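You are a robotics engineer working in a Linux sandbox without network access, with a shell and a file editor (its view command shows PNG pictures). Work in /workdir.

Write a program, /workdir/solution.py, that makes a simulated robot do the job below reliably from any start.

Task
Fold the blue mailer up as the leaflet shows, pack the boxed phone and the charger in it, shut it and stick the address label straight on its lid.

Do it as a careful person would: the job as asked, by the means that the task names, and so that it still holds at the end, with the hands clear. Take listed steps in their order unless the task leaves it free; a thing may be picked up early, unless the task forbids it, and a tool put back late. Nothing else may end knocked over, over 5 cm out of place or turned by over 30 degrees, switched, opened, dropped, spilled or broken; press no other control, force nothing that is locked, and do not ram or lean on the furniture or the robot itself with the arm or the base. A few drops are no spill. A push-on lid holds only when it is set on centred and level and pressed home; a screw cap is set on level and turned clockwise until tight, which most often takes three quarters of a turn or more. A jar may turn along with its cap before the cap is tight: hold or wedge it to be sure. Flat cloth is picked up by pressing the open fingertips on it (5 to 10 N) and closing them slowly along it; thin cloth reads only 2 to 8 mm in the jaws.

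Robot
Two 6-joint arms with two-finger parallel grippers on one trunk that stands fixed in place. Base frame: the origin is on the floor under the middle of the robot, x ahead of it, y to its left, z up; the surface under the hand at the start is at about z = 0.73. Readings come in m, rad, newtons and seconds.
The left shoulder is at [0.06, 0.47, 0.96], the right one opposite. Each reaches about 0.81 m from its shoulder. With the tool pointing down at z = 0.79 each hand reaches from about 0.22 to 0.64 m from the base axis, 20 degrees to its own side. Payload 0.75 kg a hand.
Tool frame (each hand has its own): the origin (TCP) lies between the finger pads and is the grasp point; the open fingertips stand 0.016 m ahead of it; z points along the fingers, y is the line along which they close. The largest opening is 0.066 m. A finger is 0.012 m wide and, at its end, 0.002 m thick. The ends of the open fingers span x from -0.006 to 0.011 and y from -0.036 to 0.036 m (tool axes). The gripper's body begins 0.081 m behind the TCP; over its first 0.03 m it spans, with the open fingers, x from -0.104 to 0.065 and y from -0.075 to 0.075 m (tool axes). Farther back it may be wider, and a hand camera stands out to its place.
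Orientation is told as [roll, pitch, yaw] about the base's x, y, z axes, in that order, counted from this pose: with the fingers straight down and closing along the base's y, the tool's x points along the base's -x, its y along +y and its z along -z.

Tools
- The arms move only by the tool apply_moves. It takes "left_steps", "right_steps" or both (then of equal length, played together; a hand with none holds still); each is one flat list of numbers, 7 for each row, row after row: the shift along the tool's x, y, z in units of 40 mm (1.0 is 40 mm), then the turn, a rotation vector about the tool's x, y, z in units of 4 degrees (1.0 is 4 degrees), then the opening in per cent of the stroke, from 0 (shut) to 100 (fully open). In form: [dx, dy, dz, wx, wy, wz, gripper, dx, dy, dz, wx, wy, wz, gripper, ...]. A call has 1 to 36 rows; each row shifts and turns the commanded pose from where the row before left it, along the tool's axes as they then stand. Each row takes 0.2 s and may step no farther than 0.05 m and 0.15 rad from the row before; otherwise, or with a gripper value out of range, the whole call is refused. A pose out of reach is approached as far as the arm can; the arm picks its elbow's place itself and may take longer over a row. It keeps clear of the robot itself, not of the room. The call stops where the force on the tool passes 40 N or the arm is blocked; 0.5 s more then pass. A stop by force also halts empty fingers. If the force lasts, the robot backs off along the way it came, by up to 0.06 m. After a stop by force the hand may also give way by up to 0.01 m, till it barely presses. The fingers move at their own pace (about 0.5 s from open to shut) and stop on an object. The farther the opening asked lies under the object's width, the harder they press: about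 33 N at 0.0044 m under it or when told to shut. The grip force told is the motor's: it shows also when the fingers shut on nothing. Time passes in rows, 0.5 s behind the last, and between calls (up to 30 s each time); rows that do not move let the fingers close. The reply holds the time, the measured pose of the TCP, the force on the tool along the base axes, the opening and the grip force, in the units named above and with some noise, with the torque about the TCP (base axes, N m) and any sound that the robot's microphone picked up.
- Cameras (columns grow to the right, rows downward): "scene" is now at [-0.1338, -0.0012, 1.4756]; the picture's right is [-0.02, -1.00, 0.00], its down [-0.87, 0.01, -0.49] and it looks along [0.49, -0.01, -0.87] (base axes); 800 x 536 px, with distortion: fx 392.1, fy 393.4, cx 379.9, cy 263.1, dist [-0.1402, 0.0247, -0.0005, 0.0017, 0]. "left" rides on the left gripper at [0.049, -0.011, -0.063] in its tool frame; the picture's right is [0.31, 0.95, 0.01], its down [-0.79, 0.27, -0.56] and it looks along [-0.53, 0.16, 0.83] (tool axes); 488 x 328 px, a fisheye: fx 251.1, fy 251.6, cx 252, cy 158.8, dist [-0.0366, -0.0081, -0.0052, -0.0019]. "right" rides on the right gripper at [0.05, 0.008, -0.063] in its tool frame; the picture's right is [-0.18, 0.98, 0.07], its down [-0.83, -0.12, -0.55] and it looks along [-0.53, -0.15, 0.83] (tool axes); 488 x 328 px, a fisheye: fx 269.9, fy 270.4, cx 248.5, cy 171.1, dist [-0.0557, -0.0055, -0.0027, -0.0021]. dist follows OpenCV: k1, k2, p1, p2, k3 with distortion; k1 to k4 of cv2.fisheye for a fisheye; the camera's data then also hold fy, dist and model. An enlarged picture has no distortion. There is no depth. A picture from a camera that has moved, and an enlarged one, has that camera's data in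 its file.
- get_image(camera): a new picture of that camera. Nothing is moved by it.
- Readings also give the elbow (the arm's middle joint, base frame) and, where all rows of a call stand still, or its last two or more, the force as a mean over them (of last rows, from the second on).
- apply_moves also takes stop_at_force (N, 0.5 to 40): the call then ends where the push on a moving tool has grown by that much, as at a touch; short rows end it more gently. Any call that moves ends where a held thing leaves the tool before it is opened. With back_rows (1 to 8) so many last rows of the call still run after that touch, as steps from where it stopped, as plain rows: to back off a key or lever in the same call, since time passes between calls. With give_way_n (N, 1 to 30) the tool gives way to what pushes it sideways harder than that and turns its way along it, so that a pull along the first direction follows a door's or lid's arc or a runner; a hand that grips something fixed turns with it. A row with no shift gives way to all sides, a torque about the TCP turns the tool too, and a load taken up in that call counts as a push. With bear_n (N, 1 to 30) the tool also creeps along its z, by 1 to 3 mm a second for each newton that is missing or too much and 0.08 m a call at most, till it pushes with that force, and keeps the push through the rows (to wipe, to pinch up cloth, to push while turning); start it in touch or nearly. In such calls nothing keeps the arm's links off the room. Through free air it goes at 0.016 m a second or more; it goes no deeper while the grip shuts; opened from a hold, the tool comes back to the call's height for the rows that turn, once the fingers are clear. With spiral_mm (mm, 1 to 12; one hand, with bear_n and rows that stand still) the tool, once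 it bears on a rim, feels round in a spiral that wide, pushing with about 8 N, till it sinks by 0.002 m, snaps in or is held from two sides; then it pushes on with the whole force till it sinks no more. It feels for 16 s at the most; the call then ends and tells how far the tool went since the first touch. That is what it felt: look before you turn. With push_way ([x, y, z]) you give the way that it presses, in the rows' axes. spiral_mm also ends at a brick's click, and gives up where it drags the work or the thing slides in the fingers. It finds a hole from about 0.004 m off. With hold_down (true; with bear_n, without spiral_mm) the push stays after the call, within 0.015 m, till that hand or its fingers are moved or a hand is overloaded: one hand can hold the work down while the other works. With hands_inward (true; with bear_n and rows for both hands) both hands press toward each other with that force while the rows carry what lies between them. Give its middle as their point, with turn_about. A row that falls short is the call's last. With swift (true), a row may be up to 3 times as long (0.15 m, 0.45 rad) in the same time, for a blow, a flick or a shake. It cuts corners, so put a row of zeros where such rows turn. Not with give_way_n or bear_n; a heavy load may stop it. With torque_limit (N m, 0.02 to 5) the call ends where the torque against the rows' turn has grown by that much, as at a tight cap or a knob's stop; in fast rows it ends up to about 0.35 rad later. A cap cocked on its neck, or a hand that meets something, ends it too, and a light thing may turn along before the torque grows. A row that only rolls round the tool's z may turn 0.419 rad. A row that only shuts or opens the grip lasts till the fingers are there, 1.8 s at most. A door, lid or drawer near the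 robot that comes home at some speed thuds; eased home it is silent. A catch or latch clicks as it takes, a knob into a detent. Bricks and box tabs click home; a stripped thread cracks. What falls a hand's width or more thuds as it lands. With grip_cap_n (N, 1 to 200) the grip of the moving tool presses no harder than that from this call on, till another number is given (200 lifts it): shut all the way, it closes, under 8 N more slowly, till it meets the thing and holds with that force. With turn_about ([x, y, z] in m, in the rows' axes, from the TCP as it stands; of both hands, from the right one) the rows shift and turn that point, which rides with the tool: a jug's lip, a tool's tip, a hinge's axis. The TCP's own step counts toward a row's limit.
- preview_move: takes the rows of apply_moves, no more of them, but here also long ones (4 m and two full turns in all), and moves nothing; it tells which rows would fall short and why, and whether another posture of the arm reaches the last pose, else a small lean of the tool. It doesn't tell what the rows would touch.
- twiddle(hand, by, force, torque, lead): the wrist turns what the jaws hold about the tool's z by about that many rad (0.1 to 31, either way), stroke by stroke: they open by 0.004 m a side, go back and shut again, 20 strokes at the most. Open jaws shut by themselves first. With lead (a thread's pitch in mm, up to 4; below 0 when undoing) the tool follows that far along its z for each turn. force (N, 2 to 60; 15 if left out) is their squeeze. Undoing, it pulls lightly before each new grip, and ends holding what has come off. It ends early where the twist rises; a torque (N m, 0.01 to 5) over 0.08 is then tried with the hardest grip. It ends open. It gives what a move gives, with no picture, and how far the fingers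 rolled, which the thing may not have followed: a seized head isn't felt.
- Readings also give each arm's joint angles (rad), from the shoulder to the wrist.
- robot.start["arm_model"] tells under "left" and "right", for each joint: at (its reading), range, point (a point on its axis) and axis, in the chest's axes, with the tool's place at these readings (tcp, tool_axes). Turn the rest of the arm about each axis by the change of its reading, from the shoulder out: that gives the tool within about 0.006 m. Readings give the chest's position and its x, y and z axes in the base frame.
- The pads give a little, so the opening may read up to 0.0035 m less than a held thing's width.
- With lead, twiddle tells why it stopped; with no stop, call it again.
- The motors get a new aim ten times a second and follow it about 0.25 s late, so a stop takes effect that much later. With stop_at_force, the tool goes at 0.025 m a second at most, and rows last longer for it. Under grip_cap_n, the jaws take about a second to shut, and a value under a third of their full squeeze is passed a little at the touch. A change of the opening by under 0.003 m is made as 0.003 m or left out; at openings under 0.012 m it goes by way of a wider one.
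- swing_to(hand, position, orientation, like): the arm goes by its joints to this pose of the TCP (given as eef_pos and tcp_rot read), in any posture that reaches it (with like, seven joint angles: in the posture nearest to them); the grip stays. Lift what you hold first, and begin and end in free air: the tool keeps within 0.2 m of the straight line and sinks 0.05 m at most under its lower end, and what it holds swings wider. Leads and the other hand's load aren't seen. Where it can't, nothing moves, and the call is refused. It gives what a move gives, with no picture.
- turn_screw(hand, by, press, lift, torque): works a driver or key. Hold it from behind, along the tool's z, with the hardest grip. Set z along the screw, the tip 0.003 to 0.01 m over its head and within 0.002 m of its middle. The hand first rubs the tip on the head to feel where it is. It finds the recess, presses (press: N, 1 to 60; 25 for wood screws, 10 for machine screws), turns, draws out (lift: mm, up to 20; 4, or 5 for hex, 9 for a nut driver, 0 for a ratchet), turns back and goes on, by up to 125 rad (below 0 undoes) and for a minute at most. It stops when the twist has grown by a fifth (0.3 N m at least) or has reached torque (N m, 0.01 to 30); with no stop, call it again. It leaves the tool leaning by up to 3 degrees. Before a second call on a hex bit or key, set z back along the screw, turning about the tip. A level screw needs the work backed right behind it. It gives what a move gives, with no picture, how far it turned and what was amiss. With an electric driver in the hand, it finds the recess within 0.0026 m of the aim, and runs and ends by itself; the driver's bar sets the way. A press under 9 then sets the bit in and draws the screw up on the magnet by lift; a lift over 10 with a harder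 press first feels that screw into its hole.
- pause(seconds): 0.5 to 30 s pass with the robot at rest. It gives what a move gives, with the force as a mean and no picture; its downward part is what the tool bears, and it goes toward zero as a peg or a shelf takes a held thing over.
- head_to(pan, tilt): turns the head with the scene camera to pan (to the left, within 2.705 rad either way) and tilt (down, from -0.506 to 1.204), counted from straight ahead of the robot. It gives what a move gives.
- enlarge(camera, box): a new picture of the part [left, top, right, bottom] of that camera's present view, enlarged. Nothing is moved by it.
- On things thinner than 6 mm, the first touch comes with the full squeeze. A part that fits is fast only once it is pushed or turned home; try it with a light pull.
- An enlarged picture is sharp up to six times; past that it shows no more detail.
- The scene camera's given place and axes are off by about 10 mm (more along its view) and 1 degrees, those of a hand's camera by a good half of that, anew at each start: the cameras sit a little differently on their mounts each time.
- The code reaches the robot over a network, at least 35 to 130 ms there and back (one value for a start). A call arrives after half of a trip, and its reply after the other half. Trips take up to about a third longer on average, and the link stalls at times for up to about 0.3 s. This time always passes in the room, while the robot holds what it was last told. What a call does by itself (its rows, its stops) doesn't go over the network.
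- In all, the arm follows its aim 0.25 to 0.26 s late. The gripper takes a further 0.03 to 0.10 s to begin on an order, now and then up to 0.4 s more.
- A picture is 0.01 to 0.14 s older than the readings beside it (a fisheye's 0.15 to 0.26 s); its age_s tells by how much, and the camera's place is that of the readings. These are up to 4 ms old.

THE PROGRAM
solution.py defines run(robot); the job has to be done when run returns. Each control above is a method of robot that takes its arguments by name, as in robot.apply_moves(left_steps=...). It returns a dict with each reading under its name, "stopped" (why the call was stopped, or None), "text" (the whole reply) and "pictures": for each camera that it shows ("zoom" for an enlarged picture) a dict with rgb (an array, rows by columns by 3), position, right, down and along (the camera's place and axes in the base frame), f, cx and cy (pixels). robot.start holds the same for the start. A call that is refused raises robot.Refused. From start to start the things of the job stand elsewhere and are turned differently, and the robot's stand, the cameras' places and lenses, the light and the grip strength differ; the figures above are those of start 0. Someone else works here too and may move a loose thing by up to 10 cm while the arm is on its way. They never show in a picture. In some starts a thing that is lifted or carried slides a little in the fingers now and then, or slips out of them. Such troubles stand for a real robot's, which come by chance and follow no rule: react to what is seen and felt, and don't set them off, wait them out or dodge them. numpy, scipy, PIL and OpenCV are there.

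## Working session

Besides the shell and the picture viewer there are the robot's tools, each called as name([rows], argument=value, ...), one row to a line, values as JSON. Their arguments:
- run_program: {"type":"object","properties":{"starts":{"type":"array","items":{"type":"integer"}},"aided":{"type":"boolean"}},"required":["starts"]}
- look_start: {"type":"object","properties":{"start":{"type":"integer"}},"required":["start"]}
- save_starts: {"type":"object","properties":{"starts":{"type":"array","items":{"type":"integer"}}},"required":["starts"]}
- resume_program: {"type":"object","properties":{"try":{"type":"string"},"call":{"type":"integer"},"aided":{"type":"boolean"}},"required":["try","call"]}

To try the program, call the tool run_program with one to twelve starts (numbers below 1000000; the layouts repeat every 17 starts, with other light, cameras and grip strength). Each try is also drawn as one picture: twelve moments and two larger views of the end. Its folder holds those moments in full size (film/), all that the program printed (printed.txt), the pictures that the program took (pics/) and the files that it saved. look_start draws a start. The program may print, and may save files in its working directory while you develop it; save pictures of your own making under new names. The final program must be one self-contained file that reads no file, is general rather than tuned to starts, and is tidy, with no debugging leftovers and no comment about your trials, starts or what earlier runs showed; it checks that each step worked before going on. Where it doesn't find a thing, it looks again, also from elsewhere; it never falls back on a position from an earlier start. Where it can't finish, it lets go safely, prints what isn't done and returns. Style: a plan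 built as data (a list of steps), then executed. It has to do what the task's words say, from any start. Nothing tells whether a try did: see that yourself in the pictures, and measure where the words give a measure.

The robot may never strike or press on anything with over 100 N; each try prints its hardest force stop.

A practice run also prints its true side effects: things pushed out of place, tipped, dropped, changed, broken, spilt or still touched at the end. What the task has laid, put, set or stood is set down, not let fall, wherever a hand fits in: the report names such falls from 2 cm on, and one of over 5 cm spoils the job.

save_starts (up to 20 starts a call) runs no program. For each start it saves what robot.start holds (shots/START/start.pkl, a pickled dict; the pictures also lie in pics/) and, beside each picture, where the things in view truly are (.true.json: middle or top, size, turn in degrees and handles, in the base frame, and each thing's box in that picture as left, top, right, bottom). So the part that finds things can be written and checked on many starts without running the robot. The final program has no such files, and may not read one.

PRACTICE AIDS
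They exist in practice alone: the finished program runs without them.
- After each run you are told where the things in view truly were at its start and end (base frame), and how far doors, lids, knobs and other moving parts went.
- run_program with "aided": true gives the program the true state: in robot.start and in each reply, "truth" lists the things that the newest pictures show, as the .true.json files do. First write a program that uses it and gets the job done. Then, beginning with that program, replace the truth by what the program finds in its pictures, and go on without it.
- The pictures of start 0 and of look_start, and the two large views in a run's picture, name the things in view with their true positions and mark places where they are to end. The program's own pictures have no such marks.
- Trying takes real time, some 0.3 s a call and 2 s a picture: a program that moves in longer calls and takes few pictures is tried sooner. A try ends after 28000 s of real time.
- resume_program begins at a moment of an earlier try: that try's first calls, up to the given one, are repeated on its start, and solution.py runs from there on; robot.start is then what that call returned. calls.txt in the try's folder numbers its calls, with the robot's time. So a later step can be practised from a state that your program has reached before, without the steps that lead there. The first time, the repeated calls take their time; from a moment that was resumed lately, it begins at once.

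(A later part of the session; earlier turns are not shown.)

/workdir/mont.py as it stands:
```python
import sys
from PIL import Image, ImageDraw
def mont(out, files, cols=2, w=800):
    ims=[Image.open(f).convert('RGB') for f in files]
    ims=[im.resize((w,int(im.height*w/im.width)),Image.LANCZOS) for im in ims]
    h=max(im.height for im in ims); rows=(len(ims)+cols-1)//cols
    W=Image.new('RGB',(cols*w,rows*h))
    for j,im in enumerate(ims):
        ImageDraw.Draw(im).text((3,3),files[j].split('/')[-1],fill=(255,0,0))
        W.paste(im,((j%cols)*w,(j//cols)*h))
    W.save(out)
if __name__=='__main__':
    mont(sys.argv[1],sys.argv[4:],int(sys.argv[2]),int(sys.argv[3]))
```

View /workdir/runs/095_start134/film.png

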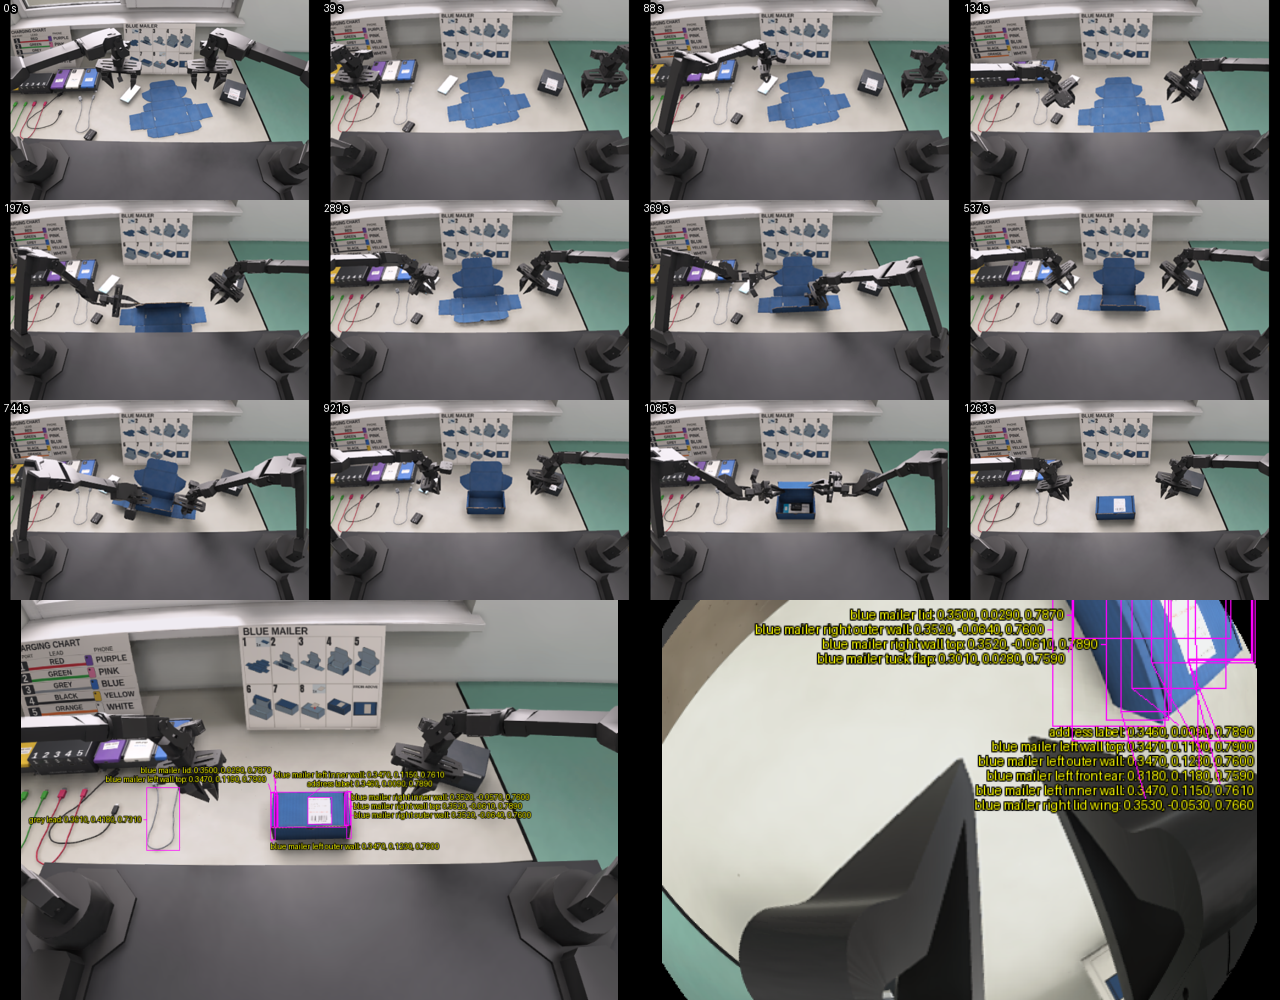

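View /workdir/runs/095_start123/film.png

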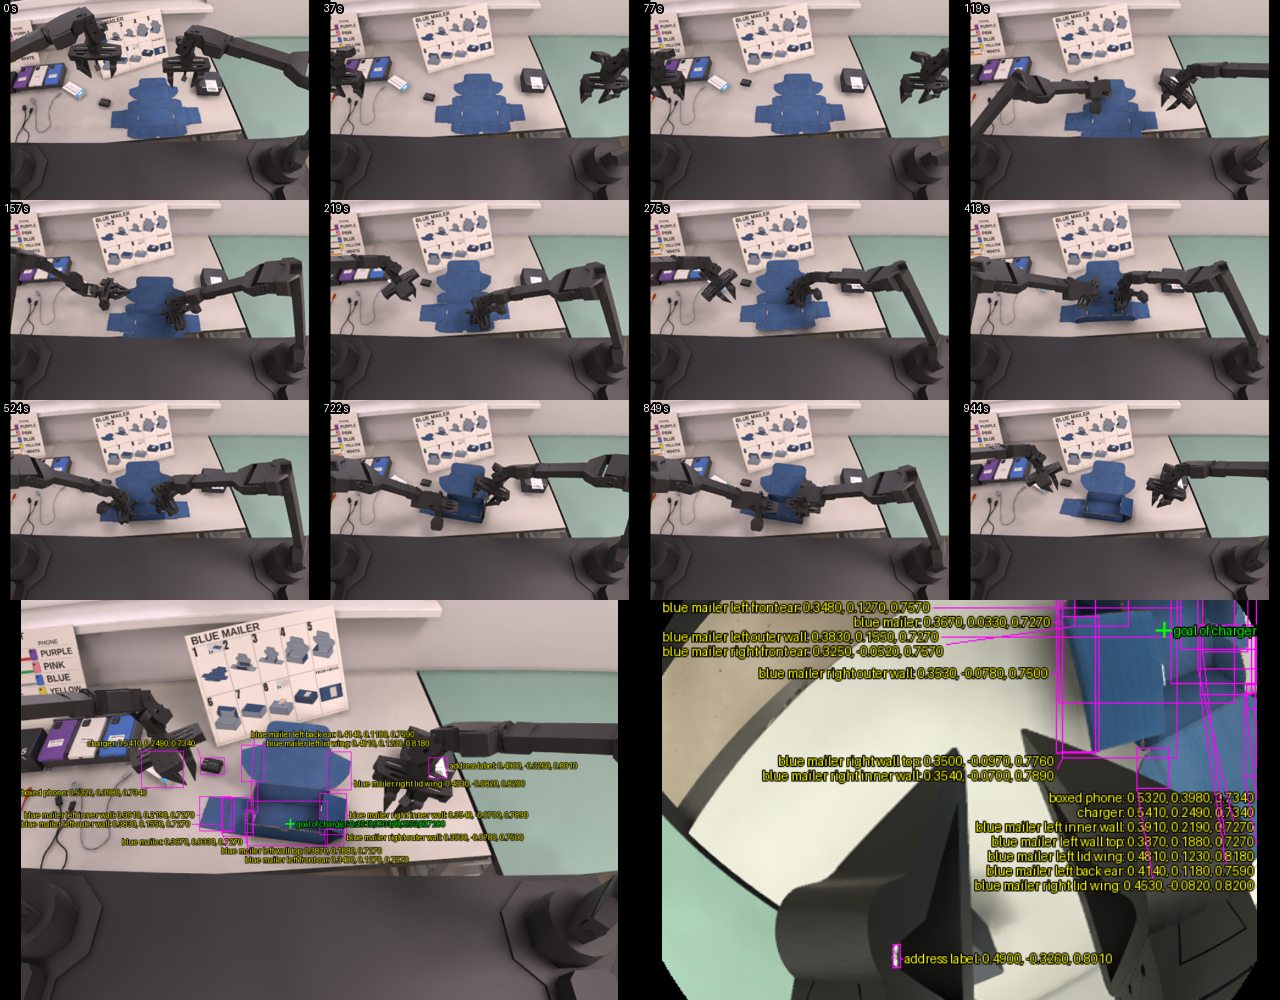

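```bash
cd /workdir && sed -n 290,345p runs/095_start123/calls.txt | cut -c1-200; cat build.sh; cat exp/truth.py; cat exp/all.py; cat exp/r.py
```

```text
290 811.0 s apply_moves
291 812.6 s apply_moves
292 815.2 s apply_moves
293 817.7 s apply_moves
294 820.3 s apply_moves
295 822.5 s apply_moves
296 824.2 s apply_moves
297 826.8 s apply_moves
298 828.0 s apply_moves
299 828.7 s apply_moves
300 830.5 s apply_moves
301 833.1 s apply_moves
302 833.2 s enlarge
303 838.2 s apply_moves
304 843.2 s apply_moves
305 844.7 s apply_moves
306 846.3 s apply_moves
307 848.9 s apply_moves
308 851.4 s apply_moves
309 854.0 s apply_moves
310 856.2 s apply_moves
311 857.9 s apply_moves
312 861.0 s apply_moves
313 862.2 s apply_moves
314 862.9 s apply_moves
315 863.7 s apply_moves
316 865.5 s apply_moves
317 867.6 s apply_moves
318 867.7 s enlarge
319 873.1 s apply_moves
320 877.8 s apply_moves
321 879.4 s apply_moves
322 881.0 s apply_moves
323 883.5 s apply_moves
324 886.1 s apply_moves
325 888.7 s apply_moves
326 890.8 s apply_moves
327 892.6 s apply_moves
328 895.7 s apply_moves
329 896.8 s apply_moves
330 897.6 s apply_moves
331 898.4 s apply_moves
332 900.1 s apply_moves
333 902.8 s apply_moves
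334 902.9 s enlarge
335 908.3 s apply_moves
336 913.6 s apply_moves
337 915.1 s apply_moves
338 916.7 s apply_moves
339 919.3 s apply_moves
340 921.8 s apply_moves
341 924.4 s apply_moves
342 926.6 s apply_moves
343 928.3 s apply_moves
344 931.5 s apply_moves
345 932.7 s apply_moves
#!/bin/bash
cd /workdir; cat src/*.py exp/dev.py "$@" > solution.py; python3 -m py_compile solution.py
def hands_now(job): return {h:(job.body.where(h),job.body.reply[h+'_grip_width']) for h in HANDS}
def true_thing(job,name):
    t=job.body.robot.truth[name]; s=np.array(t['size'])
    if name==LABEL: return Block(flat_pose(*t['centre'][:2],job.box[2,3]+FEEDER_HEIGHT,np.radians(t['yaw']+90)),mm(76,56,0))
    return Block(flat_pose(*t['centre'][:2],job.box[2,3]+s[2],np.radians(t['yaw'])),s)
def _tracker(job,_f=Looker.tracker):
    t=_f(job); fit=t.fit
    def f(before,expected,changed,known):
        x=fit(before,expected,changed,known); r=job.body.robot; B,A=true_state(job); a=dict(zip(CREASES,x[3:]))
        dump(dict(view=small(t.view),box=job.box,angles=dict(job.angles),before=before,names=changed,B=B,A=A,hands=hands_now(job),unknown=np.packbits(t.card==0)),'see_%03d.pkl'%r.n)
        print('#%d SEE t%d m%.3f box(%.0f %.0f y%.1f)'%(r.n,job.body.reply['t'],t.misfit(x),*x[:3]),'' if B is None else 'err(%s %.1f)'%(ints(x[:2]-1000*B[:2,3]),x[2]-np.degrees(yaw_of(B))),
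              ' '.join('%s%.0f'%(SHORT[n],a[n])+('/%.0f'%A[n] if n in A else '') for i,n in enumerate(CREASES) if n in changed or abs(x[3+i]-before[3+i])>3 or abs(a[n]-A.get(n,a[n]))>4),'|',changes(r))
        return x
    t.fit=f; return t
Looker.tracker=_tracker
_rec=recognise; _fo=find_outline; _fi=fit_outline; LAST={}
def find_outline(*a): r=_fo(*a); LAST['s']=r[1]; return r
def fit_outline(*a): r=_fi(*a); LAST['f']=r; return r
def recognise(view,name,*a):
    b=_rec(view,name,*a); r=LAST['robot']; T,sz,sh=LAST['f']; t=r.truth.get(name)
    dump(dict(view=small(view),name=name,args=a,truth=t),'rec_%03d.pkl'%r.n)
    print('#%d REC'%r.n,name[:5],view.camera,'yes' if b else 'NO','s%.2f sh%.2f'%(LAST['s'],sh),ints(T[:2,3]*1000),'y%.1f'%np.degrees(yaw_of(T)),
          'err(%s %.1f)'%(ints((T[:2,3]-t['centre'][:2])*1000),np.degrees(wrap(2*(yaw_of(T)-np.radians(t['yaw']+90*(name==LABEL))))/2)) if t else '','|',changes(r))
    return b
_init=Spy.__init__
def _i(s,robot): _init(s,robot); LAST['robot']=s
Spy.__init__=_i
def main(robot):
    job=Job(Body(robot)); job.prepare(PREPARATION[0]); save(job,'cal'); print('CAL call',robot.n,job.box[:3,3]*1000,np.degrees(yaw_of(job.box)))
    job.prepare(PREPARATION[1]); steps(job)
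def main(robot):
    global recognise
    job=resume(robot,'090_start116/ck_cal.pkl'); r0=recognise
    def recognise(view,name,*a):
        if view.camera=='scene': return None
        r0(view,name,*a)
    for name in (LABEL,PHONE,CHARGER):
        try: job.locate(name)
        except Trouble as t: print(t)
```

```bash
cd /workdir && cat src/j_plan.py src/b_arms.py
```

```text
class Rehearsal(Packer):
    """Goes through steps without moving, and notes where the hands and the card would be, in the mailer's frame."""

    def __init__(self, job, steps):
        super().__init__(copy.copy(job.body))
        self.body.arms = copy.deepcopy(job.body.arms)
        self.box, self.angles = flat_pose(0.34, 0, job.box[2, 3], 0), dict(job.angles)
        self.poses, self.points = {hand: [] for hand in HANDS}, [card_points(self.angles)]
        for hand, arm in self.body.arms.items():
            arm.goal, arm.adrift = self.rest_aim(hand), False
            self.go(hand, arm.goal)
        self.move_mailer(self.box @ pose(p=mm(0, 1, 0)))
        for step in steps:
            step.action(self, *step.arguments)
            self.park_free_hands()
            self.angles.update(step.expected())
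            self.points.append(card_points(self.angles))
        if self.angles["flap"] < 45:
            self.move_mailer(self.box @ pose(p=mm(0, 1, 0)))
        points = np.vstack(self.points)
        points = points[points[:, 2].argsort()]
        self.points = points[np.unique(np.round(points[:, :2] / 0.008), axis=0, return_index=True)[1]]

    def play(self, paths, **options):
        for aims in self.body.waypoints(paths, 0.03, 0):
            for hand, aim in zip(paths, aims):
                self.body.arms[hand].goal, self.body.arms[hand].opening = aim, aim.opening
                self.poses[hand].append(inv(self.box) @ aim.T)
                self.points.append(apply(self.poses[hand][-1], wireframe(hand_parts(hand, aim.opening), 5)))

    def wait(self, seconds):
        pass

    def gripped(self, hand, what, low=1, high=4):
        return (low + high) / 2

    def miss(self, hand):
        return np.zeros(3)

    def pick(self, name):
        return 55

    def slipped(self, level):
        return 0

    def peel(self):
        return 109

    def straightened(self, frame, azimuth):
        return frame

    def label_on_lid(self):
        return None

    def margins(self, box, obstacles):
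        """The room (about mm) that joints and obstacles would leave with the mailer at this pose."""
        margins = [1000 * block.clearance(apply(box, self.points)).min() - 5 for block in obstacles]
        above = self.points[self.points[:, 2] > 0.02]
        margins.append(1000 * PLATFORM.clearance(apply(box, above)).min() - 2)
        for hand, poses in self.poses.items():
            margins += joint_room(hand, box @ np.array(poses[::3]))
        return np.array(margins)


class Job(Looker):
    """Chooses where to work, and carries out and checks the steps."""

    def work_pose(self, rehearsal, box, angles, enough=6):
        """The mailer's pose, an unhindered push away from this one, that leaves the rehearsed steps most room."""
        def cost(T):
            lack = np.maximum(24 - rehearsal.margins(T, obstacles), 0)
            return np.sqrt((lack ** 2).sum()) + 12 * abs(yaw_of(T)) + 30 * np.linalg.norm(T[:3, 3] - box[:3, 3])

        def unhindered(T):
            room = [min(block.clearance(apply(blend(box, T, s), card)).min() for block in obstacles[1:])
                    for s in np.linspace(0, 1, 8)]
            return min(room) > min(0.008, room[0] - 0.002)

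        obstacles, card = [BACKDROP, self.things[LABEL], feeder_of(self.things[LABEL])], card_points(angles)
        best = np.array([0.35, 0.03, 0])
        for pitch, count in ((0.025, 4), (0.01, 2), (0.004, 1)):
            near = best + pitch * np.array(list(product(range(-count, count + 1), repeat=3))) * [1, 1, 5]
            poses = sorted([box] + [flat_pose(x, y, box[2, 3], yaw) for x, y, yaw in near], key=cost)
            goal = next(filter(unhindered, poses))
            best = np.array([*goal[:2, 3], yaw_of(goal)])
        room = [rehearsal.margins(T, obstacles).min() for T in (box, goal)]
        return box if room[0] > min(enough, room[1] - 4) else goal

    def make_room(self, steps):
        """Move the mailer to a good place for a whole stage, or again when it has drifted into a tight one."""
        for enough in (6 if steps in PLAN else -1, 1):
            if "flap" in self.grips.values():
                return
            goal = self.work_pose(Rehearsal(self, steps), self.box, self.angles, enough)
            if goal is self.box:
                return
            self.move_mailer(goal)
            self.park_free_hands()
            self.see()

    def swept(self):
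        """The points near the table that the card and the hands will pass in the course of the job."""
        ahead, points = copy.copy(self), []
        for steps in PLAN:
            rehearsal = Rehearsal(ahead, steps)
            goal = self.work_pose(rehearsal, ahead.box, ahead.angles)
            points += [apply(blend(ahead.box, goal, s), card_points(ahead.angles)) for s in np.linspace(0.2, 1, 5)]
            points.append(apply(goal, rehearsal.points))
            ahead.box, ahead.angles = goal, rehearsal.angles
        points = np.vstack(points)
        points = points[points[:, 2] < self.box[2, 3] + 0.03]
        return np.unique(np.round(points / 0.006) * 0.006 * [1, 1, 0], axis=0)

    def arrange(self, names, swept):
        """Slide the phone or the charger into easy reach and away from the points that will be swept."""
        def lack(name, shift):
            thing, other = self.things[name], self.things[CHARGER if name == PHONE else PHONE].points() * level
            way = [thing._replace(T=pose(p=s * shift) @ thing.T) for s in np.linspace(0, 1, 6)]
            passing = [block.clearance(np.vstack([card, other, self.clutter]) * level).min() for block in way]
            (near, _, _), (far, left, _) = way[-1].points().min(0), way[-1].points().max(0)
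            return np.maximum([0.014 - way[-1].clearance(swept * level).min(), 0.035 - way[-1].clearance(other).min(),
                               -way[-1]._replace(size=mm(40, 92, 0)).clearance(self.clutter).min(initial=1),
                               np.linalg.norm((way[-1].T[:3, 3] - shoulder("left")) * level) - 0.56,
                               3 * (min(0.006, passing[0] - 0.001) - min(passing)),
                               min(0.22 - near, -shift[0]), NEAREST - way[-1].T[0, 3],
                               min(far - 0.58, shift[0]), min(left - 0.46, shift[1])], 0).sum()

        card, level = apply(self.box, card_points(self.angles)), EX + EY
        shifts = [mm(x, y, 0) for x in range(-165, 166, 15) for y in range(-75, 256, 15)]
        for name in names:
            now = lack(name, np.zeros(3))
            if now > 0.005:
                shift = min(shifts, key=lambda shift: lack(name, shift) + 0.05 * np.linalg.norm(shift))
                if lack(name, shift) < now - 0.004:
                    self.slide(name, self.things[name].T[:3, 3] + shift + 0.006 * unit(shift))
                    self.locate(name)

    def clear_table(self):
        for name in (LABEL, PHONE, CHARGER):
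            self.locate(name)
        self.go("left", self.aside("left"))
        self.clutter = self.find_clutter()
        self.arrange(sorted((PHONE, CHARGER), key=lambda name: -self.things[name].T[1, 3]) * 2, self.swept())
        self.park_free_hands()
        self.see()

    def stand_clear(self):
        """Let go of everything, of the mailer's walls last, and bring the hands to rest."""
        if self.box is None:
            return
        for _ in range(4):
            with suppress(Trouble):
                for hand in sorted(HANDS, key=lambda hand: self.grips.get(hand) in ("front", "side")):
                    self.withdraw(hand)
                return self.park(**self.spins)
        raise Trouble("the hands can't be brought to rest")

    def withdraw(self, hand):
        T, width = self.body.arms[hand].goal.T, 1000 * self.body.reply[hand + "_grip_width"]
        if self.grips.get(hand) in (PHONE, CHARGER) and width > 30:
            self.grips.pop(hand)
            self.go(hand, Aim(pose(p=(self.box[2, 3] + TIP + 0.004 - T[2, 3]) * EZ) @ T), step=5, stop_at_force=12)
        if not any(np.allclose(T, aim.T, atol=0.03) for aim in (self.rest_aim(hand), self.aside(hand))):
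            self.release(hand, min(66, width + 14))

    def done(self, step, slack):
        if callable(step.goal):
            return step.goal(self, *step.arguments)
        return all(low - slack <= self.angles[name] <= high + slack for name, (low, _, high) in step.goal.items())

    def prepare(self, step):
        for _ in range(3):
            try:
                return step.action(self)
            except Trouble as trouble:
                print(f"{step.name}: {trouble}")
                self.stand_clear()
        raise Trouble("it didn't work in three tries")

    def carry_out(self, step, following):
        if not callable(step.goal) and self.done(step, 0):
            return
        for attempt in range(6):
            try:
                self.make_room([step] + following)
                step.action(self, *step.arguments)
                self.park_free_hands()
            except Trouble as trouble:
                print(f"{step.name}: {trouble}")
                self.stand_clear()
            self.angles.update(step.expected())
            self.see(*step.expected())
            if self.done(step, min(attempt, 3)):
                return
        raise Trouble("it didn't work in six tries")


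class Step(namedtuple("Step", "name action arguments goal")):
    """The goal is a check, or gives for some creases the least, the usual and the greatest angle afterwards."""

    def expected(self):
        return {} if callable(self.goal) else {name: usual for name, (_, usual, _) in self.goal.items()}


PREPARATION = [Step("find the mailer", Job.survey, (), {}),
               Step("find the things and make room", Job.clear_table, (), {})]

# The steps of one stage are done with the mailer in one place.
PLAN = [
    [Step("lift the edge of a wing", Job.prise_wing, (), {"left wing": (7, 11, 40)}),
     Step("raise the back wall", Job.raise_back, (), {"back": (44, 50, 100)})],
    [Step("crease the front wall", Job.crease_front, (), {"front": (8, 15, 100)}),
     Step("fold the front wall up", Job.fold_front, (), {"front": (81, 88, 105)}),
     Step("fold the back wall up", Job.fold_back, (), {"back": (70, 80, 100)}),
     *[Step(f"fold the {hand} {wall} ear in", action, (hand,), {f"{hand} {wall} ear": (78, 90, 115)})
       for wall, action in (("back", Job.fold_back_ear), ("front", Job.fold_front_ear)) for hand in HANDS]],
    [Step("bend the lid back", Job.open_lid_wide, (), {"lid": (-55, -34, -26)})],
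    *[[Step(f"crease the {hand} side wall", Job.crease_side, (hand,), {hand + " outer": (6, 11, 95)}),
       Step(f"raise the {hand} side wall", Job.raise_side, (hand,), {hand + " outer": (24, 40, 95)}),
       Step(f"roll and lock the {hand} side wall", Job.roll_side, (hand,),
            {hand + " outer": (85, 90, 95), hand + " inner": (174, 180, 186)})] for hand in HANDS[::-1]],
    [Step("pack the boxed phone", Job.pack, (PHONE, 3), Job.packed),
     Step("pack the charger", Job.pack, (CHARGER, 20), Job.packed)],
    [Step("fold the tuck flap", Job.fold_flap, (), {"lid": (-25, 0, 20), "flap": (62, 75, 110)}),
     *[Step(f"fold the {hand} wing", Job.fold_wing, (hand,), {hand + " wing": (84, 92, 120)}) for hand in HANDS[::-1]],
     Step("shut the lid", Job.shut_lid, (), Job.tucked),
     Step("stick the address label on", Job.lay_label, (), Job.labelled),
     Step("press the lid home", Job.press_home, (), Job.stays_shut)]]


def run(robot):
    job = Job(Body(robot))
    todo = [step.name for stage in [PREPARATION] + PLAN for step in stage]
    try:
        for step in PREPARATION:
            job.prepare(step)
            todo.pop(0)
        for stage in PLAN:
            for number, step in enumerate(stage, 1):
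                job.carry_out(step, stage[number:])
                todo.pop(0)
        print("The mailer is packed, shut and labelled.")
    except Trouble as trouble:
        print(f"Stopped: {trouble}. Not done: {'; '.join(todo)}.")
        with suppress(Trouble):
            job.stand_clear()


def gravity_load(hand, q):
    T, points, axes = forward(hand, q)
    load = np.zeros(6)
    for mass, centre, n in ((0.8, 0.4 * points[1] + 0.6 * points[2], 2), (0.9, 0.4 * points[2] + 0.6 * points[3], 3),
                            (0.8, points[3] + 0.08 * T[:3, 2], 6)):
        arm = centre - points[:n]
        load[:n] += 9.81 * mass * (arm[:, 0] * axes[:n, 1] - arm[:, 1] * axes[:n, 0])
    return load


class Aim:
    """A true pose of the TCP, and the force (base axes) that the hand is to exert at a point of the tool."""

    def __init__(self, T, force=(0, 0, 0), at=(0, 0, TIP), opening=None):
        self.T, self.force, self.at, self.opening = T, np.array(force, float), np.array(at, float), opening

    def toward(self, other, s, change):
        mixed = attitude(self.T) + s * change
        R = rotv([*mixed[:2], 0]) @ rot_z(mixed[2]) @ DOWN
        point = (1 - s) * apply(self.T, other.at) + s * apply(other.T, other.at)
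        opening = self.opening if other.opening is None else (1 - s) * self.opening + s * other.opening
        return Aim(pose(R, point - R @ other.at), (1 - s) * self.force + s * other.force, other.at, opening)


def turn_between(hand, A, B):
    """The change of attitude that leads from pose A to pose B within the range of the wrist."""
    change = attitude(B) - attitude(A)
    roll = SIDE[hand] * (inverse(hand, B)[5] - inverse(hand, A)[5])
    change[2] = roll + wrap(change[2] - roll)
    return change


class Arm:
    """What is known of one arm: its command, the errors of its encoders and camera, and its lag."""

    LAG = np.array([[0.7, -3, 0, -1.2], [-1, -9.3, 3.2, -1.4], [-2.2, -5.5, 2.3, -1],
                    [-0.8, -3.5, 6, -1.2], [-1, -5.5, -2, -2], [1, -4, 0, 0]]) / 1000
    LAG_SPREAD = np.array([[1, 1.5, 0.01, 0.01], [3, 4, 0.6, 0.5], [3, 3, 0.8, 0.6],
                           [1.5, 2, 3, 1], [1.5, 2, 3, 1], [1.5, 2, 0.01, 0.01]]) / 1000

    STIFFNESS = np.array([160.0, 190.0, 400.0, 64.0, 128.0, 20.0])

    def __init__(self, hand):
        self.hand = hand
        self.strain = np.zeros(6)
        self.offsets = np.zeros(6)
        self.mount = np.zeros(6)
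        self.way = np.zeros(6)
        self.lag = self.LAG.copy()
        self.lags_seen = []
        self.opening = STROKE
        self.command = self.goal = self.q = None
        self.adrift = True

    def lag_terms(self, q, way):
        load = gravity_load(self.hand, q)
        return np.column_stack([np.ones(6), way, load, way * np.abs(load - 0.8 * self.strain * self.STIFFNESS)])

    def learn_lag(self, reply):
        q = inverse(self.hand, read_pose(reply, self.hand))
        asked = inverse(self.hand, self.command)
        if q[4] < 0.3:
            return
        self.lags_seen.append((self.lag_terms(self.q, self.way), q - asked))
        terms, seen = (np.array(x) for x in zip(*self.lags_seen))
        for j in range(6):
            weight = (np.abs(terms[:, j, 1]) > 0.99) / 0.003
            A = np.vstack([terms[:, j] * weight[:, None], np.diag(1 / self.LAG_SPREAD[j])])
            b = np.concatenate([seen[:, j] * weight, self.LAG[j] / self.LAG_SPREAD[j]])
            self.lag[j] = np.linalg.lstsq(A, b, rcond=None)[0]

    def reaches(self, T):
        q = inverse(self.hand, T) - self.offsets
        return ((LIMITS[:, 0] < q) & (q < LIMITS[:, 1])).all()

    def command_for(self, goal):
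        """Advance to this aim and give the pose that has to be commanded for it."""
        q = inverse(self.hand, goal.T)
        _, points, axes = forward(self.hand, q)
        strain = (np.cross(apply(goal.T, goal.at) - points, goal.force) * axes).sum(1) / self.STIFFNESS
        self.way = np.clip(self.way + (q + strain - self.q - self.strain) / 0.002, -1, 1)
        self.q, self.goal, self.strain = q, goal, strain
        return forward(self.hand, q + strain - self.offsets - (self.lag_terms(q, self.way) * self.lag).sum(1))[0]


class Body:
    """Moves the hands along true poses and takes pictures with true camera poses."""

    def __init__(self, robot):
        self.robot = robot
        self.reply = robot.start
        self.arms = {hand: Arm(hand) for hand in HANDS}
        self.head_error = np.zeros(6)
        self.gains = {camera: np.ones(3) for camera in ("scene", *HANDS)}
        self.clicks = 0

    def call(self, name, **arguments):
        try:
            self.reply = getattr(self.robot, name)(**arguments)
        except self.robot.Refused as refusal:
            for hand in HANDS:
                self.resync(hand)
            raise Trouble(str(refusal)) from refusal
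        self.clicks += "click" in (self.reply.get("heard") or "")
        return self.reply

    def joints(self, hand):
        coarse = read_joints(self.reply, hand)
        fine = inverse(hand, read_pose(self.reply, hand))
        return fine if np.abs(fine - coarse).max() < 0.01 else coarse

    def where(self, hand):
        return forward(hand, self.joints(hand) + self.arms[hand].offsets)[0]

    def resync(self, hand):
        """Take up a hand's state after a stop; its command is known only roughly until its next swing."""
        arm = self.arms[hand]
        arm.q, arm.way, arm.strain = self.joints(hand) + arm.offsets, np.zeros(6), np.zeros(6)
        arm.command, arm.adrift = arm.command_for(Aim(self.where(hand))), True

    def swing(self, hand, T):
        arm = self.arms[hand]
        arm.q = self.joints(hand) + arm.offsets
        arm.command, arm.adrift = arm.command_for(Aim(T)), False
        self.call("swing_to", hand=hand, position=arm.command[:3, 3].tolist(), like=np.insert(arm.q, 2, 0).tolist(),
                  orientation=Rotation.from_matrix(arm.command[:3, :3] @ DOWN).as_euler("xyz").tolist())

    def waypoints(self, paths, step, rest):
        """The aims of all moving hands for each row."""
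        starts = [Aim(a.goal.T, a.goal.force, opening=a.opening) for a in map(self.arms.get, paths)]
        for i in range(max(map(len, paths.values())) + rest):
            ends = [path[min(i, len(path) - 1)] for path in paths.values()]
            turns = [turn_between(hand, A.T, B.T) for hand, A, B in zip(paths, starts, ends)]
            n = 1 + int(max(max(np.linalg.norm(apply(B.T, B.at) - apply(A.T, B.at)) / step,
                                np.linalg.norm(change) / min(0.135, 0.03 + 8 * step),
                                np.linalg.norm(B.force - A.force) / 6) for A, B, change in zip(starts, ends, turns)))
            paces = np.array([0.5] + [1] * (n - 1) + [0.5, 0.2] if n > 1 and step > 0.01 else [1] * n)
            for s in np.cumsum(paces) / paces.sum():
                aims = [A.toward(B, s, change) for A, B, change in zip(starts, ends, turns)]
                yield aims
            starts = aims

    def move(self, paths, step=0.03, grip=None, rest=0, carrying=False, **options):
        """Follow the aims of one or both hands."""
        arms = [self.arms[hand] for hand in paths]
        for hand, opening in (grip or {}).items():
            self.arms[hand].opening = opening
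        todo = list(self.waypoints(paths, step, rest))
        for aims in todo:
            for hand, aim in zip(paths, aims):
                if not self.arms[hand].reaches(aim.T):
                    raise Trouble(f"the {hand} hand can't reach {np.round(aim.T[:3, 3], 3)}")
        while todo:
            rows, counts = {arm.hand + "_steps": [] for arm in arms}, []
            for count, aims in enumerate(todo, 1):
                old = [arm.command for arm in arms]
                new = [arm.command_for(aim) for arm, aim in zip(arms, aims)]
                parts = 1 + int(max(max(np.linalg.norm(B[:3, 3] - A[:3, 3]) / 0.049,
                                        np.linalg.norm(logv(A[:3, :3].T @ B[:3, :3])) / 0.149)
                                    for A, B in zip(old, new)))
                for arm, aim, A, B in zip(arms, aims, old, new):
                    arm.opening = np.clip(aim.opening, 0, STROKE)
                    for part in range(1, parts + 1):
                        D = inv(arm.command) @ blend(A, B, part / parts)
                        arm.command = blend(A, B, part / parts)
                        rows[arm.hand + "_steps"] += [*D[:3, 3] / 0.04, *np.degrees(logv(D[:3, :3])) / 4,
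                                                      100 * arm.opening / STROKE]
                counts += [count] * parts
                if len(counts) > 33:
                    break
            reply = self.call("apply_moves", **rows, **options)
            stopped = reply["stopped"] or "a hand fell short of its aim" * ("out of reach" in reply["text"])
            if stopped:
                for hand in HANDS:
                    self.resync(hand)
                if carrying or "held thing left" not in stopped:
                    raise Trouble(stopped.split(";")[0])
                row = re.search(r"row (\d+)", stopped)
                counts = counts[:int(row[1])] if row else counts
            todo = todo[counts[-1]:]

    def look(self, camera, box=None):
        if box is None:
            view = View(self.robot.get_image(camera=camera)["pictures"][camera])
        else:
            view = View(self.robot.enlarge(camera=camera, box=[int(v) for v in box])["pictures"]["zoom"])
        view.rgb *= self.gains[camera]
        view.camera, view.told = camera, view.T
        if camera in HANDS:
            view.q, view.told = self.joints(camera), inv(read_pose(self.reply, camera)) @ view.T
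        view.T = self.camera_pose(view)
        view.hidden = cover(view, [part for hand in HANDS if camera == "scene"
                                   for part in arm_parts(hand, self.where(hand), self.reply[hand + "_grip_width"])])
        return view

    def camera_pose(self, view):
        if view.camera == "scene":
            return view.told @ twist(self.head_error)
        arm = self.arms[view.camera]
        return forward(view.camera, view.q + arm.offsets)[0] @ view.told @ twist(arm.mount)
```

```bash
cd /workdir && cat exp/dev.py && ./build.sh exp/truth.py exp/all.py && cat log.sh brief.sh
```

```text
import pickle, sys, os, traceback, time
np.set_printoptions(suppress=True, linewidth=220, precision=1)
LONG={'front':'front wall','back':'back wall','lid':'lid','flap':'tuck flap'}; SHORT={'front':'F','back':'B','lid':'L','flap':'T'}
for _s in HANDS:
    for _a,_b,_c in (('front ear','front ear','fe'),('back ear','back ear','be'),('outer','outer wall','o'),('top','wall top','t'),('inner','inner wall','i'),('wing','lid wing','w')):
        LONG[_s+' '+_a]=_s+' '+_b; SHORT[_s+' '+_a]=_s[0]+_c
class Spy:
    def __init__(s,robot): s.r=robot; s.start=robot.start; s.Refused=robot.Refused; s.n=0; s.truth={}; s.fresh={}; s.shown={}; s.note(robot.start)
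    def note(s,r):
        for t in r.get('truth') or []: s.truth[t['name']]=t; s.fresh[t['name']]=t
        f=s.fresh; m=f.get('blue mailer'); P='blue mailer '
        if m and r.get('truth'):
            X=rot_z(np.radians(m['yaw']+90))[:,0]
            for par,ch,sg in (('back wall','back ear',1),('front wall','front ear',-1),('lid','lid wing',1)):
                for h in HANDS:
                    c=f.get(P+h+' '+ch)
                    if c and P+par not in f and (par!='lid' or P+'back wall' in f):
                        a=np.array(c['axis'])*SIDE[h]; a=np.degrees(np.arctan2(sg*a[2],a@X)); a=(a+90)%360-90
                        f[P+par]={'now':a-(f[P+'back wall']['now'] if par=='lid' else 0)}
    def __getattr__(s,name):
        def f(**k):
            s.n+=1
            if name not in('get_image','enlarge'): s.fresh={}
            r=getattr(s.r,name)(**k); s.note(r)
            if r.get('stopped'): print('   STOP',s.n,r['stopped'][:160])
            for line in r['text'].split('\n'):
                key=line.split(':')[0]
                if name not in('get_image','enlarge') and not key.startswith(('left_','right_','left joints','right joints','chest','head pan','stopped','stops so')) and key!='t': print('   TEXT',s.n,line[:200])
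            return r
        return f
def true_angles(spy): return {n:spy.fresh['blue mailer '+l]['now'] for n,l in LONG.items() if 'blue mailer '+l in spy.fresh}
def true_state(job):
    f=job.body.robot.fresh; P=[]; A=true_angles(job.body.robot); B=None
    for h in HANDS:
        t=A.pop(h+' top',None); i=A.pop(h+' inner',None)
        if t is not None and i is not None: A[h+' inner']=t+i
    for n in ('front','back','left outer','right outer'):
        t=f.get('blue mailer '+LONG[n])
        if t and 'pivot' in t: P.append((PANELS[n][1],t['pivot']))
    m=f.get('blue mailer')
    if m: P.append((np.zeros(3),m['centre']))
    if m or len(P)>1:
        yaw=np.radians(m['yaw']+90) if m else yaw_of(job.box); a,b=map(np.array,zip(*P))
        x=least_squares(lambda x:np.r_[(apply(flat_pose(x[0],x[1],0,x[2]),a)-b)[:,:2].ravel(),(x[2]-yaw)*(0.057 if m else 1e-4)],[0.3,0,yaw]).x
        B=flat_pose(x[0],x[1],job.box[2,3],x[2])
    return B,A
def changes(spy):
    out=''
    for n,a in true_angles(spy).items():
        if abs(a-spy.shown.get(n,0))>=1.5: spy.shown[n]=a; out+=' %s%.0f'%(SHORT[n],a+.01)
    for n,k in (('blue mailer','box'),(PHONE,'ph'),(CHARGER,'ch'),(LABEL,'lab'),('label feeder','feed')):
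        m=spy.fresh.get(n)
        if m:
            v=np.array([*np.array(m['centre'])*1000,m['yaw']+90*(k in('box','lab')),m['tilt']])
            if np.abs(v-spy.shown.get(k,0)).max()>=2: spy.shown[k]=v; out+=' %s(%.0f %.0f %.0f y%.0f t%.0f)'%(k,*v)
    return out
FINE=set(); EYES=[]; SHOW=set(); FOCUS=[20,0,50,200]
def ints(v): return ' '.join('%d'%round(x) for x in v)
def _trace(self,paths,step=30,_play=Hands.play,**o):
    f=sys._getframe(1)
    while f.f_code.co_name=='go': f=f.f_back
    if f.f_code.co_name in FINE and len(paths)==1:
        (h,path),=paths.items()
        for a in path: _trace(self,{h:[a]},step,**o)
        return
    try:
        _play(self,paths,step,**o)
        if f.f_code.co_name=='_trace' or f.f_code.co_name in SHOW: self.zoom(apply(self.box,mm(*FOCUS[:3])),FOCUS[3]/1000); [self.body.look(h) for h in EYES]
    finally:
        b=self.body; B=self.box if self.box is not None else np.eye(4); s=''
        for h in paths:
            a=paths[h][-1]; p=apply(inv(B)@b.where(h),a.at)*1000
            if f.f_code.co_name!='park': s+=' %s[%s] e[%s] F[%s] g%.1f'%(h[0].upper(),ints(p),ints(p-apply(inv(B)@a.T,a.at)*1000),ints(np.array(b.reply[h+'_force'])@B[:3,:3]),b.reply[h+'_grip_width']*1000)
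        print('#%d %s%s |%s'%(b.robot.n,f.f_code.co_name,s,changes(b.robot)))
class _P(pickle.Pickler):
    def persistent_id(s,o):
        if isinstance(o,type) and globals().get(o.__name__) is o and o.__module__==Spy.__module__: return o.__name__
class _U(pickle.Unpickler):
    def persistent_load(s,n): return globals()[n]
def dump(o,path):
    with open(path,'wb') as f: _P(f).dump(o)
def load(path): return _U(open(path,'rb')).load()
def small(v): v=copy.copy(v); v.rgb=v.rgb.astype(np.uint8); return v
def save(job,name):
    r=job.body.robot; job.body.robot=None; rep=job.body.reply; job.body.reply={k:v for k,v in rep.items() if k!='pictures'}
    w=job.wide; job.wide=copy.copy(w); job.wide.rgb=None
    dump((job,r.n,r.truth,r.shown),'ck_%s.pkl'%name); job.body.robot=r; job.wide=w; job.body.reply=rep
def resume(spy,path):
    job,spy.n,spy.truth,spy.shown=load('/workdir/runs/'+path); job.body.robot=spy; return job
STEPS=[(s,st[i+1:]) for st in PLAN for i,s in enumerate(st)]
def steps(job,first=0,last=99):
    for k,(s,rest) in list(enumerate(STEPS))[first:last+1]:
        save(job,k); print('STEP',k,s.name,'call',job.body.robot.n,'t',round(job.body.reply['t'])); job.carry_out(s,rest)
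    save(job,k+1); print('END',k+1,'call',job.body.robot.n,'t',round(job.body.reply['t']))
def run(robot):
    sys.stdout=open('out.txt','w',buffering=1); Hands.play=_trace
    try: main(Spy(robot))
    except Exception: traceback.print_exc(file=sys.stdout)
def dbg(job,*a):
    if type(job) is Job and type(job.body.robot) is Spy: print('   ',*a)
def state(job,tag=''):
    if type(job) is not Job or type(job.body.robot) is not Spy: return
    job.body.look('scene'); job.body.look('left'); job.body.look('right'); job.zoom(apply(job.box,mm(*FOCUS[:3])),FOCUS[3]/1000)
    print('   ',tag,' '.join('%s%.0f'%(SHORT[n],a) for n,a in true_angles(job.body.robot).items()))
#!/bin/bash
# log.sh RUN from to : trace lines between calls
cd /workdir; awk -v a=$2 -v b=$3 '/^#/{n=substr($1,2)+0} n>=a&&n<=b' runs/$1/out.txt | grep -v "^#[0-9]* park |$" | cut -c1-${4:-170}
#!/bin/bash
# brief.sh RUN : troubles, repeats, stops
cd /workdir; for d in runs/$1*; do echo "== $d"; awk '/^STEP/{s=$2} /SEE/{n[s]++; m=substr($4,2)+0; if(m>0.025) print "  ["s"] "$0} !/^#/&&!/^STEP/&&!/heard: click/&&!/^CAL/{print "  ["s"] "$0} /REC.* NO/{print "  ["s"] "$0}' $d/out.txt | cut -c1-${2:-190}; done
```

```bash
cd /workdir && python3 mont.py /tmp/m.png 3 520 runs/095_start123/pics/{270,295,302,319,333,397}_zoom.png
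```

```text
(no output)
```

View /tmp/m.png

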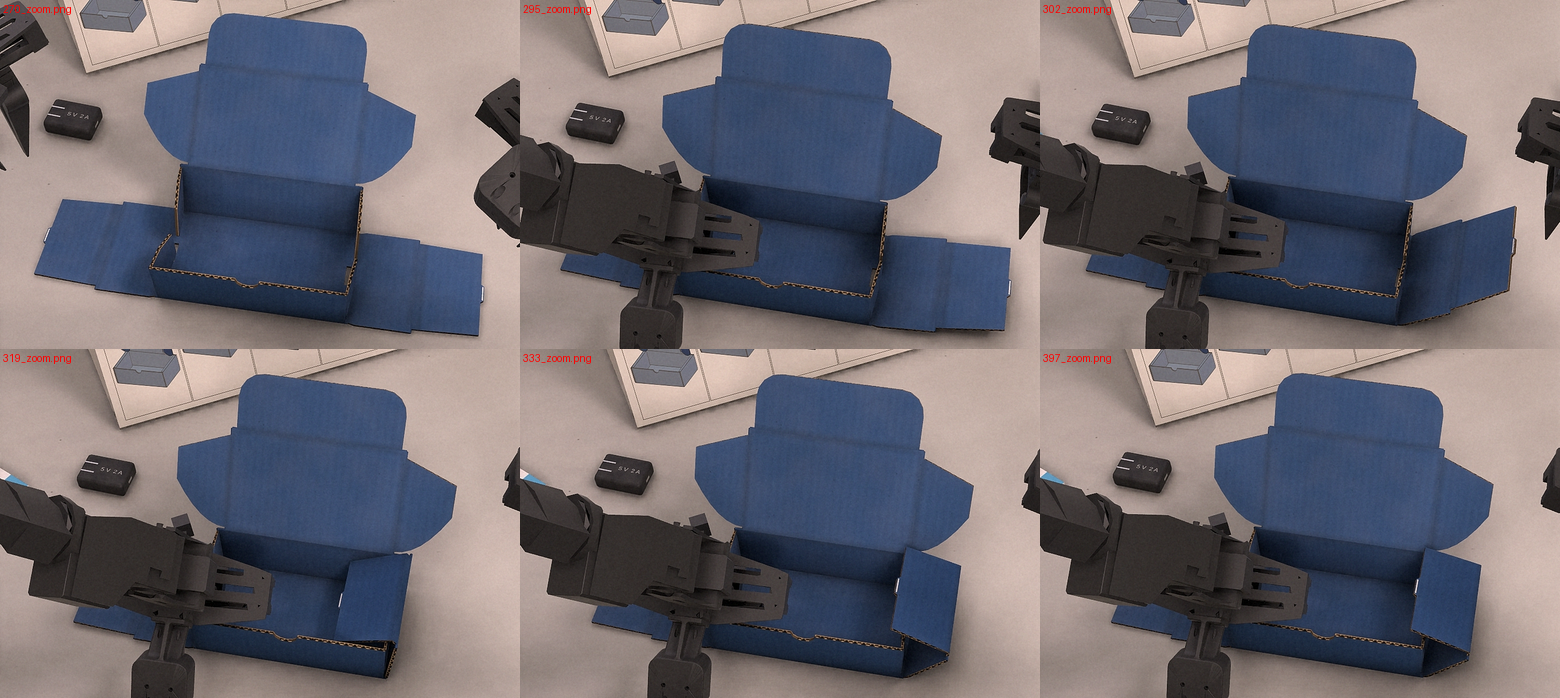

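run_program(starts=[123], aided=true)

```text
start 123: the program ran to its end; ended at 1231 s after 453 calls; force stops 0; side effects: none; picture: runs/096_start123/film.png
truly, at the start (base frame, m): blue mailer middle [0.355, -0.042, 0.727], turned -88.0 degrees; boxed phone middle [0.532, 0.398, 0.734], turned 56.0 degrees; blue mailer inside top [0.359, -0.042, 0.728], turned -88.0 degrees; charger middle [0.443, 0.217, 0.734], turned -104.0 degrees; address label middle [0.49, -0.326, 0.801], turned -93.0 degrees; blue mailer right outer wall middle [0.36, -0.165, 0.727], turned to -0.0 degrees (shut 90.0, open 0.0); blue mailer right front ear middle [0.28, -0.158, 0.727], turned to -0.0 degrees (shut 90.0, open 0.0); blue mailer right wall top middle [0.361, -0.198, 0.727], turned to -0.0 degrees (shut 90.0, open 0.0); blue mailer front wall middle [0.275, -0.045, 0.727], turned to 0.0 degrees (shut 90.0, open 0.0); blue mailer right inner wall middle [0.363, -0.23, 0.727], turned to -0.0 degrees (shut 90.0, open 0.0); blue mailer right back ear middle [0.439, -0.151, 0.727], turned to 0.0 degrees (shut 90.0, open 0.0); blue mailer back wall middle [0.436, -0.039, 0.727], turned to -0.0 degrees (shut 90.0, open 0.0); blue mailer left inner wall middle [0.348, 0.146, 0.727], turned to -0.0 degrees (shut 90.0, open 0.0); blue mailer left wall top middle [0.349, 0.114, 0.727], turned to -0.0 degrees (shut 90.0, open 0.0); blue mailer right lid wing middle [0.52, -0.139, 0.727], turned to 0.0 degrees (shut 90.0, open 0.0); blue mailer left front ear middle [0.271, 0.067, 0.727], turned to -0.0 degrees (shut 90.0, open 0.0)
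truly, at the end (base frame, m): blue mailer middle [0.328, 0.068, 0.727], turned -86.0 degrees; charger middle [0.33, 0.065, 0.754], turned -86.0 degrees; address label middle [0.33, 0.049, 0.785], turned -87.0 degrees; blue mailer left wall top middle [0.322, 0.158, 0.786], turned to 94.7 degrees (shut 90.0, open 0.0); blue mailer right wall top middle [0.334, -0.022, 0.786], turned to 92.8 degrees (shut 90.0, open 0.0); blue mailer left outer wall middle [0.322, 0.162, 0.757], turned to 89.6 degrees (shut 90.0, open 0.0); blue mailer right outer wall middle [0.334, -0.025, 0.757], turned to 89.5 degrees (shut 90.0, open 0.0); blue mailer right front ear middle [0.305, -0.023, 0.755], turned to 89.4 degrees (shut 90.0, open 0.0); blue mailer left front ear middle [0.293, 0.156, 0.755], turned to 89.4 degrees (shut 90.0, open 0.0); blue mailer right lid wing middle [0.335, -0.014, 0.762], turned to 89.1 degrees (shut 90.0, open 0.0); blue mailer left inner wall middle [0.322, 0.155, 0.757], turned to 84.6 degrees (shut 90.0, open 0.0); blue mailer right inner wall middle [0.334, -0.018, 0.757], turned to 86.5 degrees (shut 90.0, open 0.0); blue mailer left lid wing middle [0.324, 0.15, 0.762], turned to 91.8 degrees (shut 90.0, open 0.0); blue mailer left back ear middle [0.35, 0.16, 0.755], turned to 89.5 degrees (shut 90.0, open 0.0); blue mailer lid middle [0.328, 0.068, 0.784], turned to 91.5 degrees (shut 90.0, open 0.0); blue mailer front wall middle [0.276, 0.065, 0.756], turned to 89.3 degrees (shut 90.0, open 0.0)
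truly, parts that move: blue mailer right outer wall turns from 90 (shut) to 0 (open) degrees: -0 at the start, -0 to 90.4 on the way, 89.5 at the end; blue mailer right front ear turns from 90 (shut) to 0 (open) degrees: -0 at the start, -7.2 to 167.5 on the way, 89.4 at the end; blue mailer right wall top turns from 90 (shut) to 0 (open) degrees: -0 at the start, -0 to 94.8 on the way, 92.8 at the end; blue mailer front wall turns from 90 (shut) to 0 (open) degrees: 0 at the start, 0 to 138.3 on the way, 89.3 at the end; blue mailer right inner wall turns from 90 (shut) to 0 (open) degrees: -0 at the start, -0 to 111.2 on the way, 86.5 at the end; blue mailer right back ear turns from 90 (shut) to 0 (open) degrees: 0 at the start, -1.3 to 165.3 on the way, 89.5 at the end; blue mailer back wall turns from 90 (shut) to 0 (open) degrees: -0 at the start, -0 to 107.8 on the way, 91.2 at the end; blue mailer left inner wall turns from 90 (shut) to 0 (open) degrees: -0 at the start, -0 to 110.8 on the way, 84.6 at the end
```

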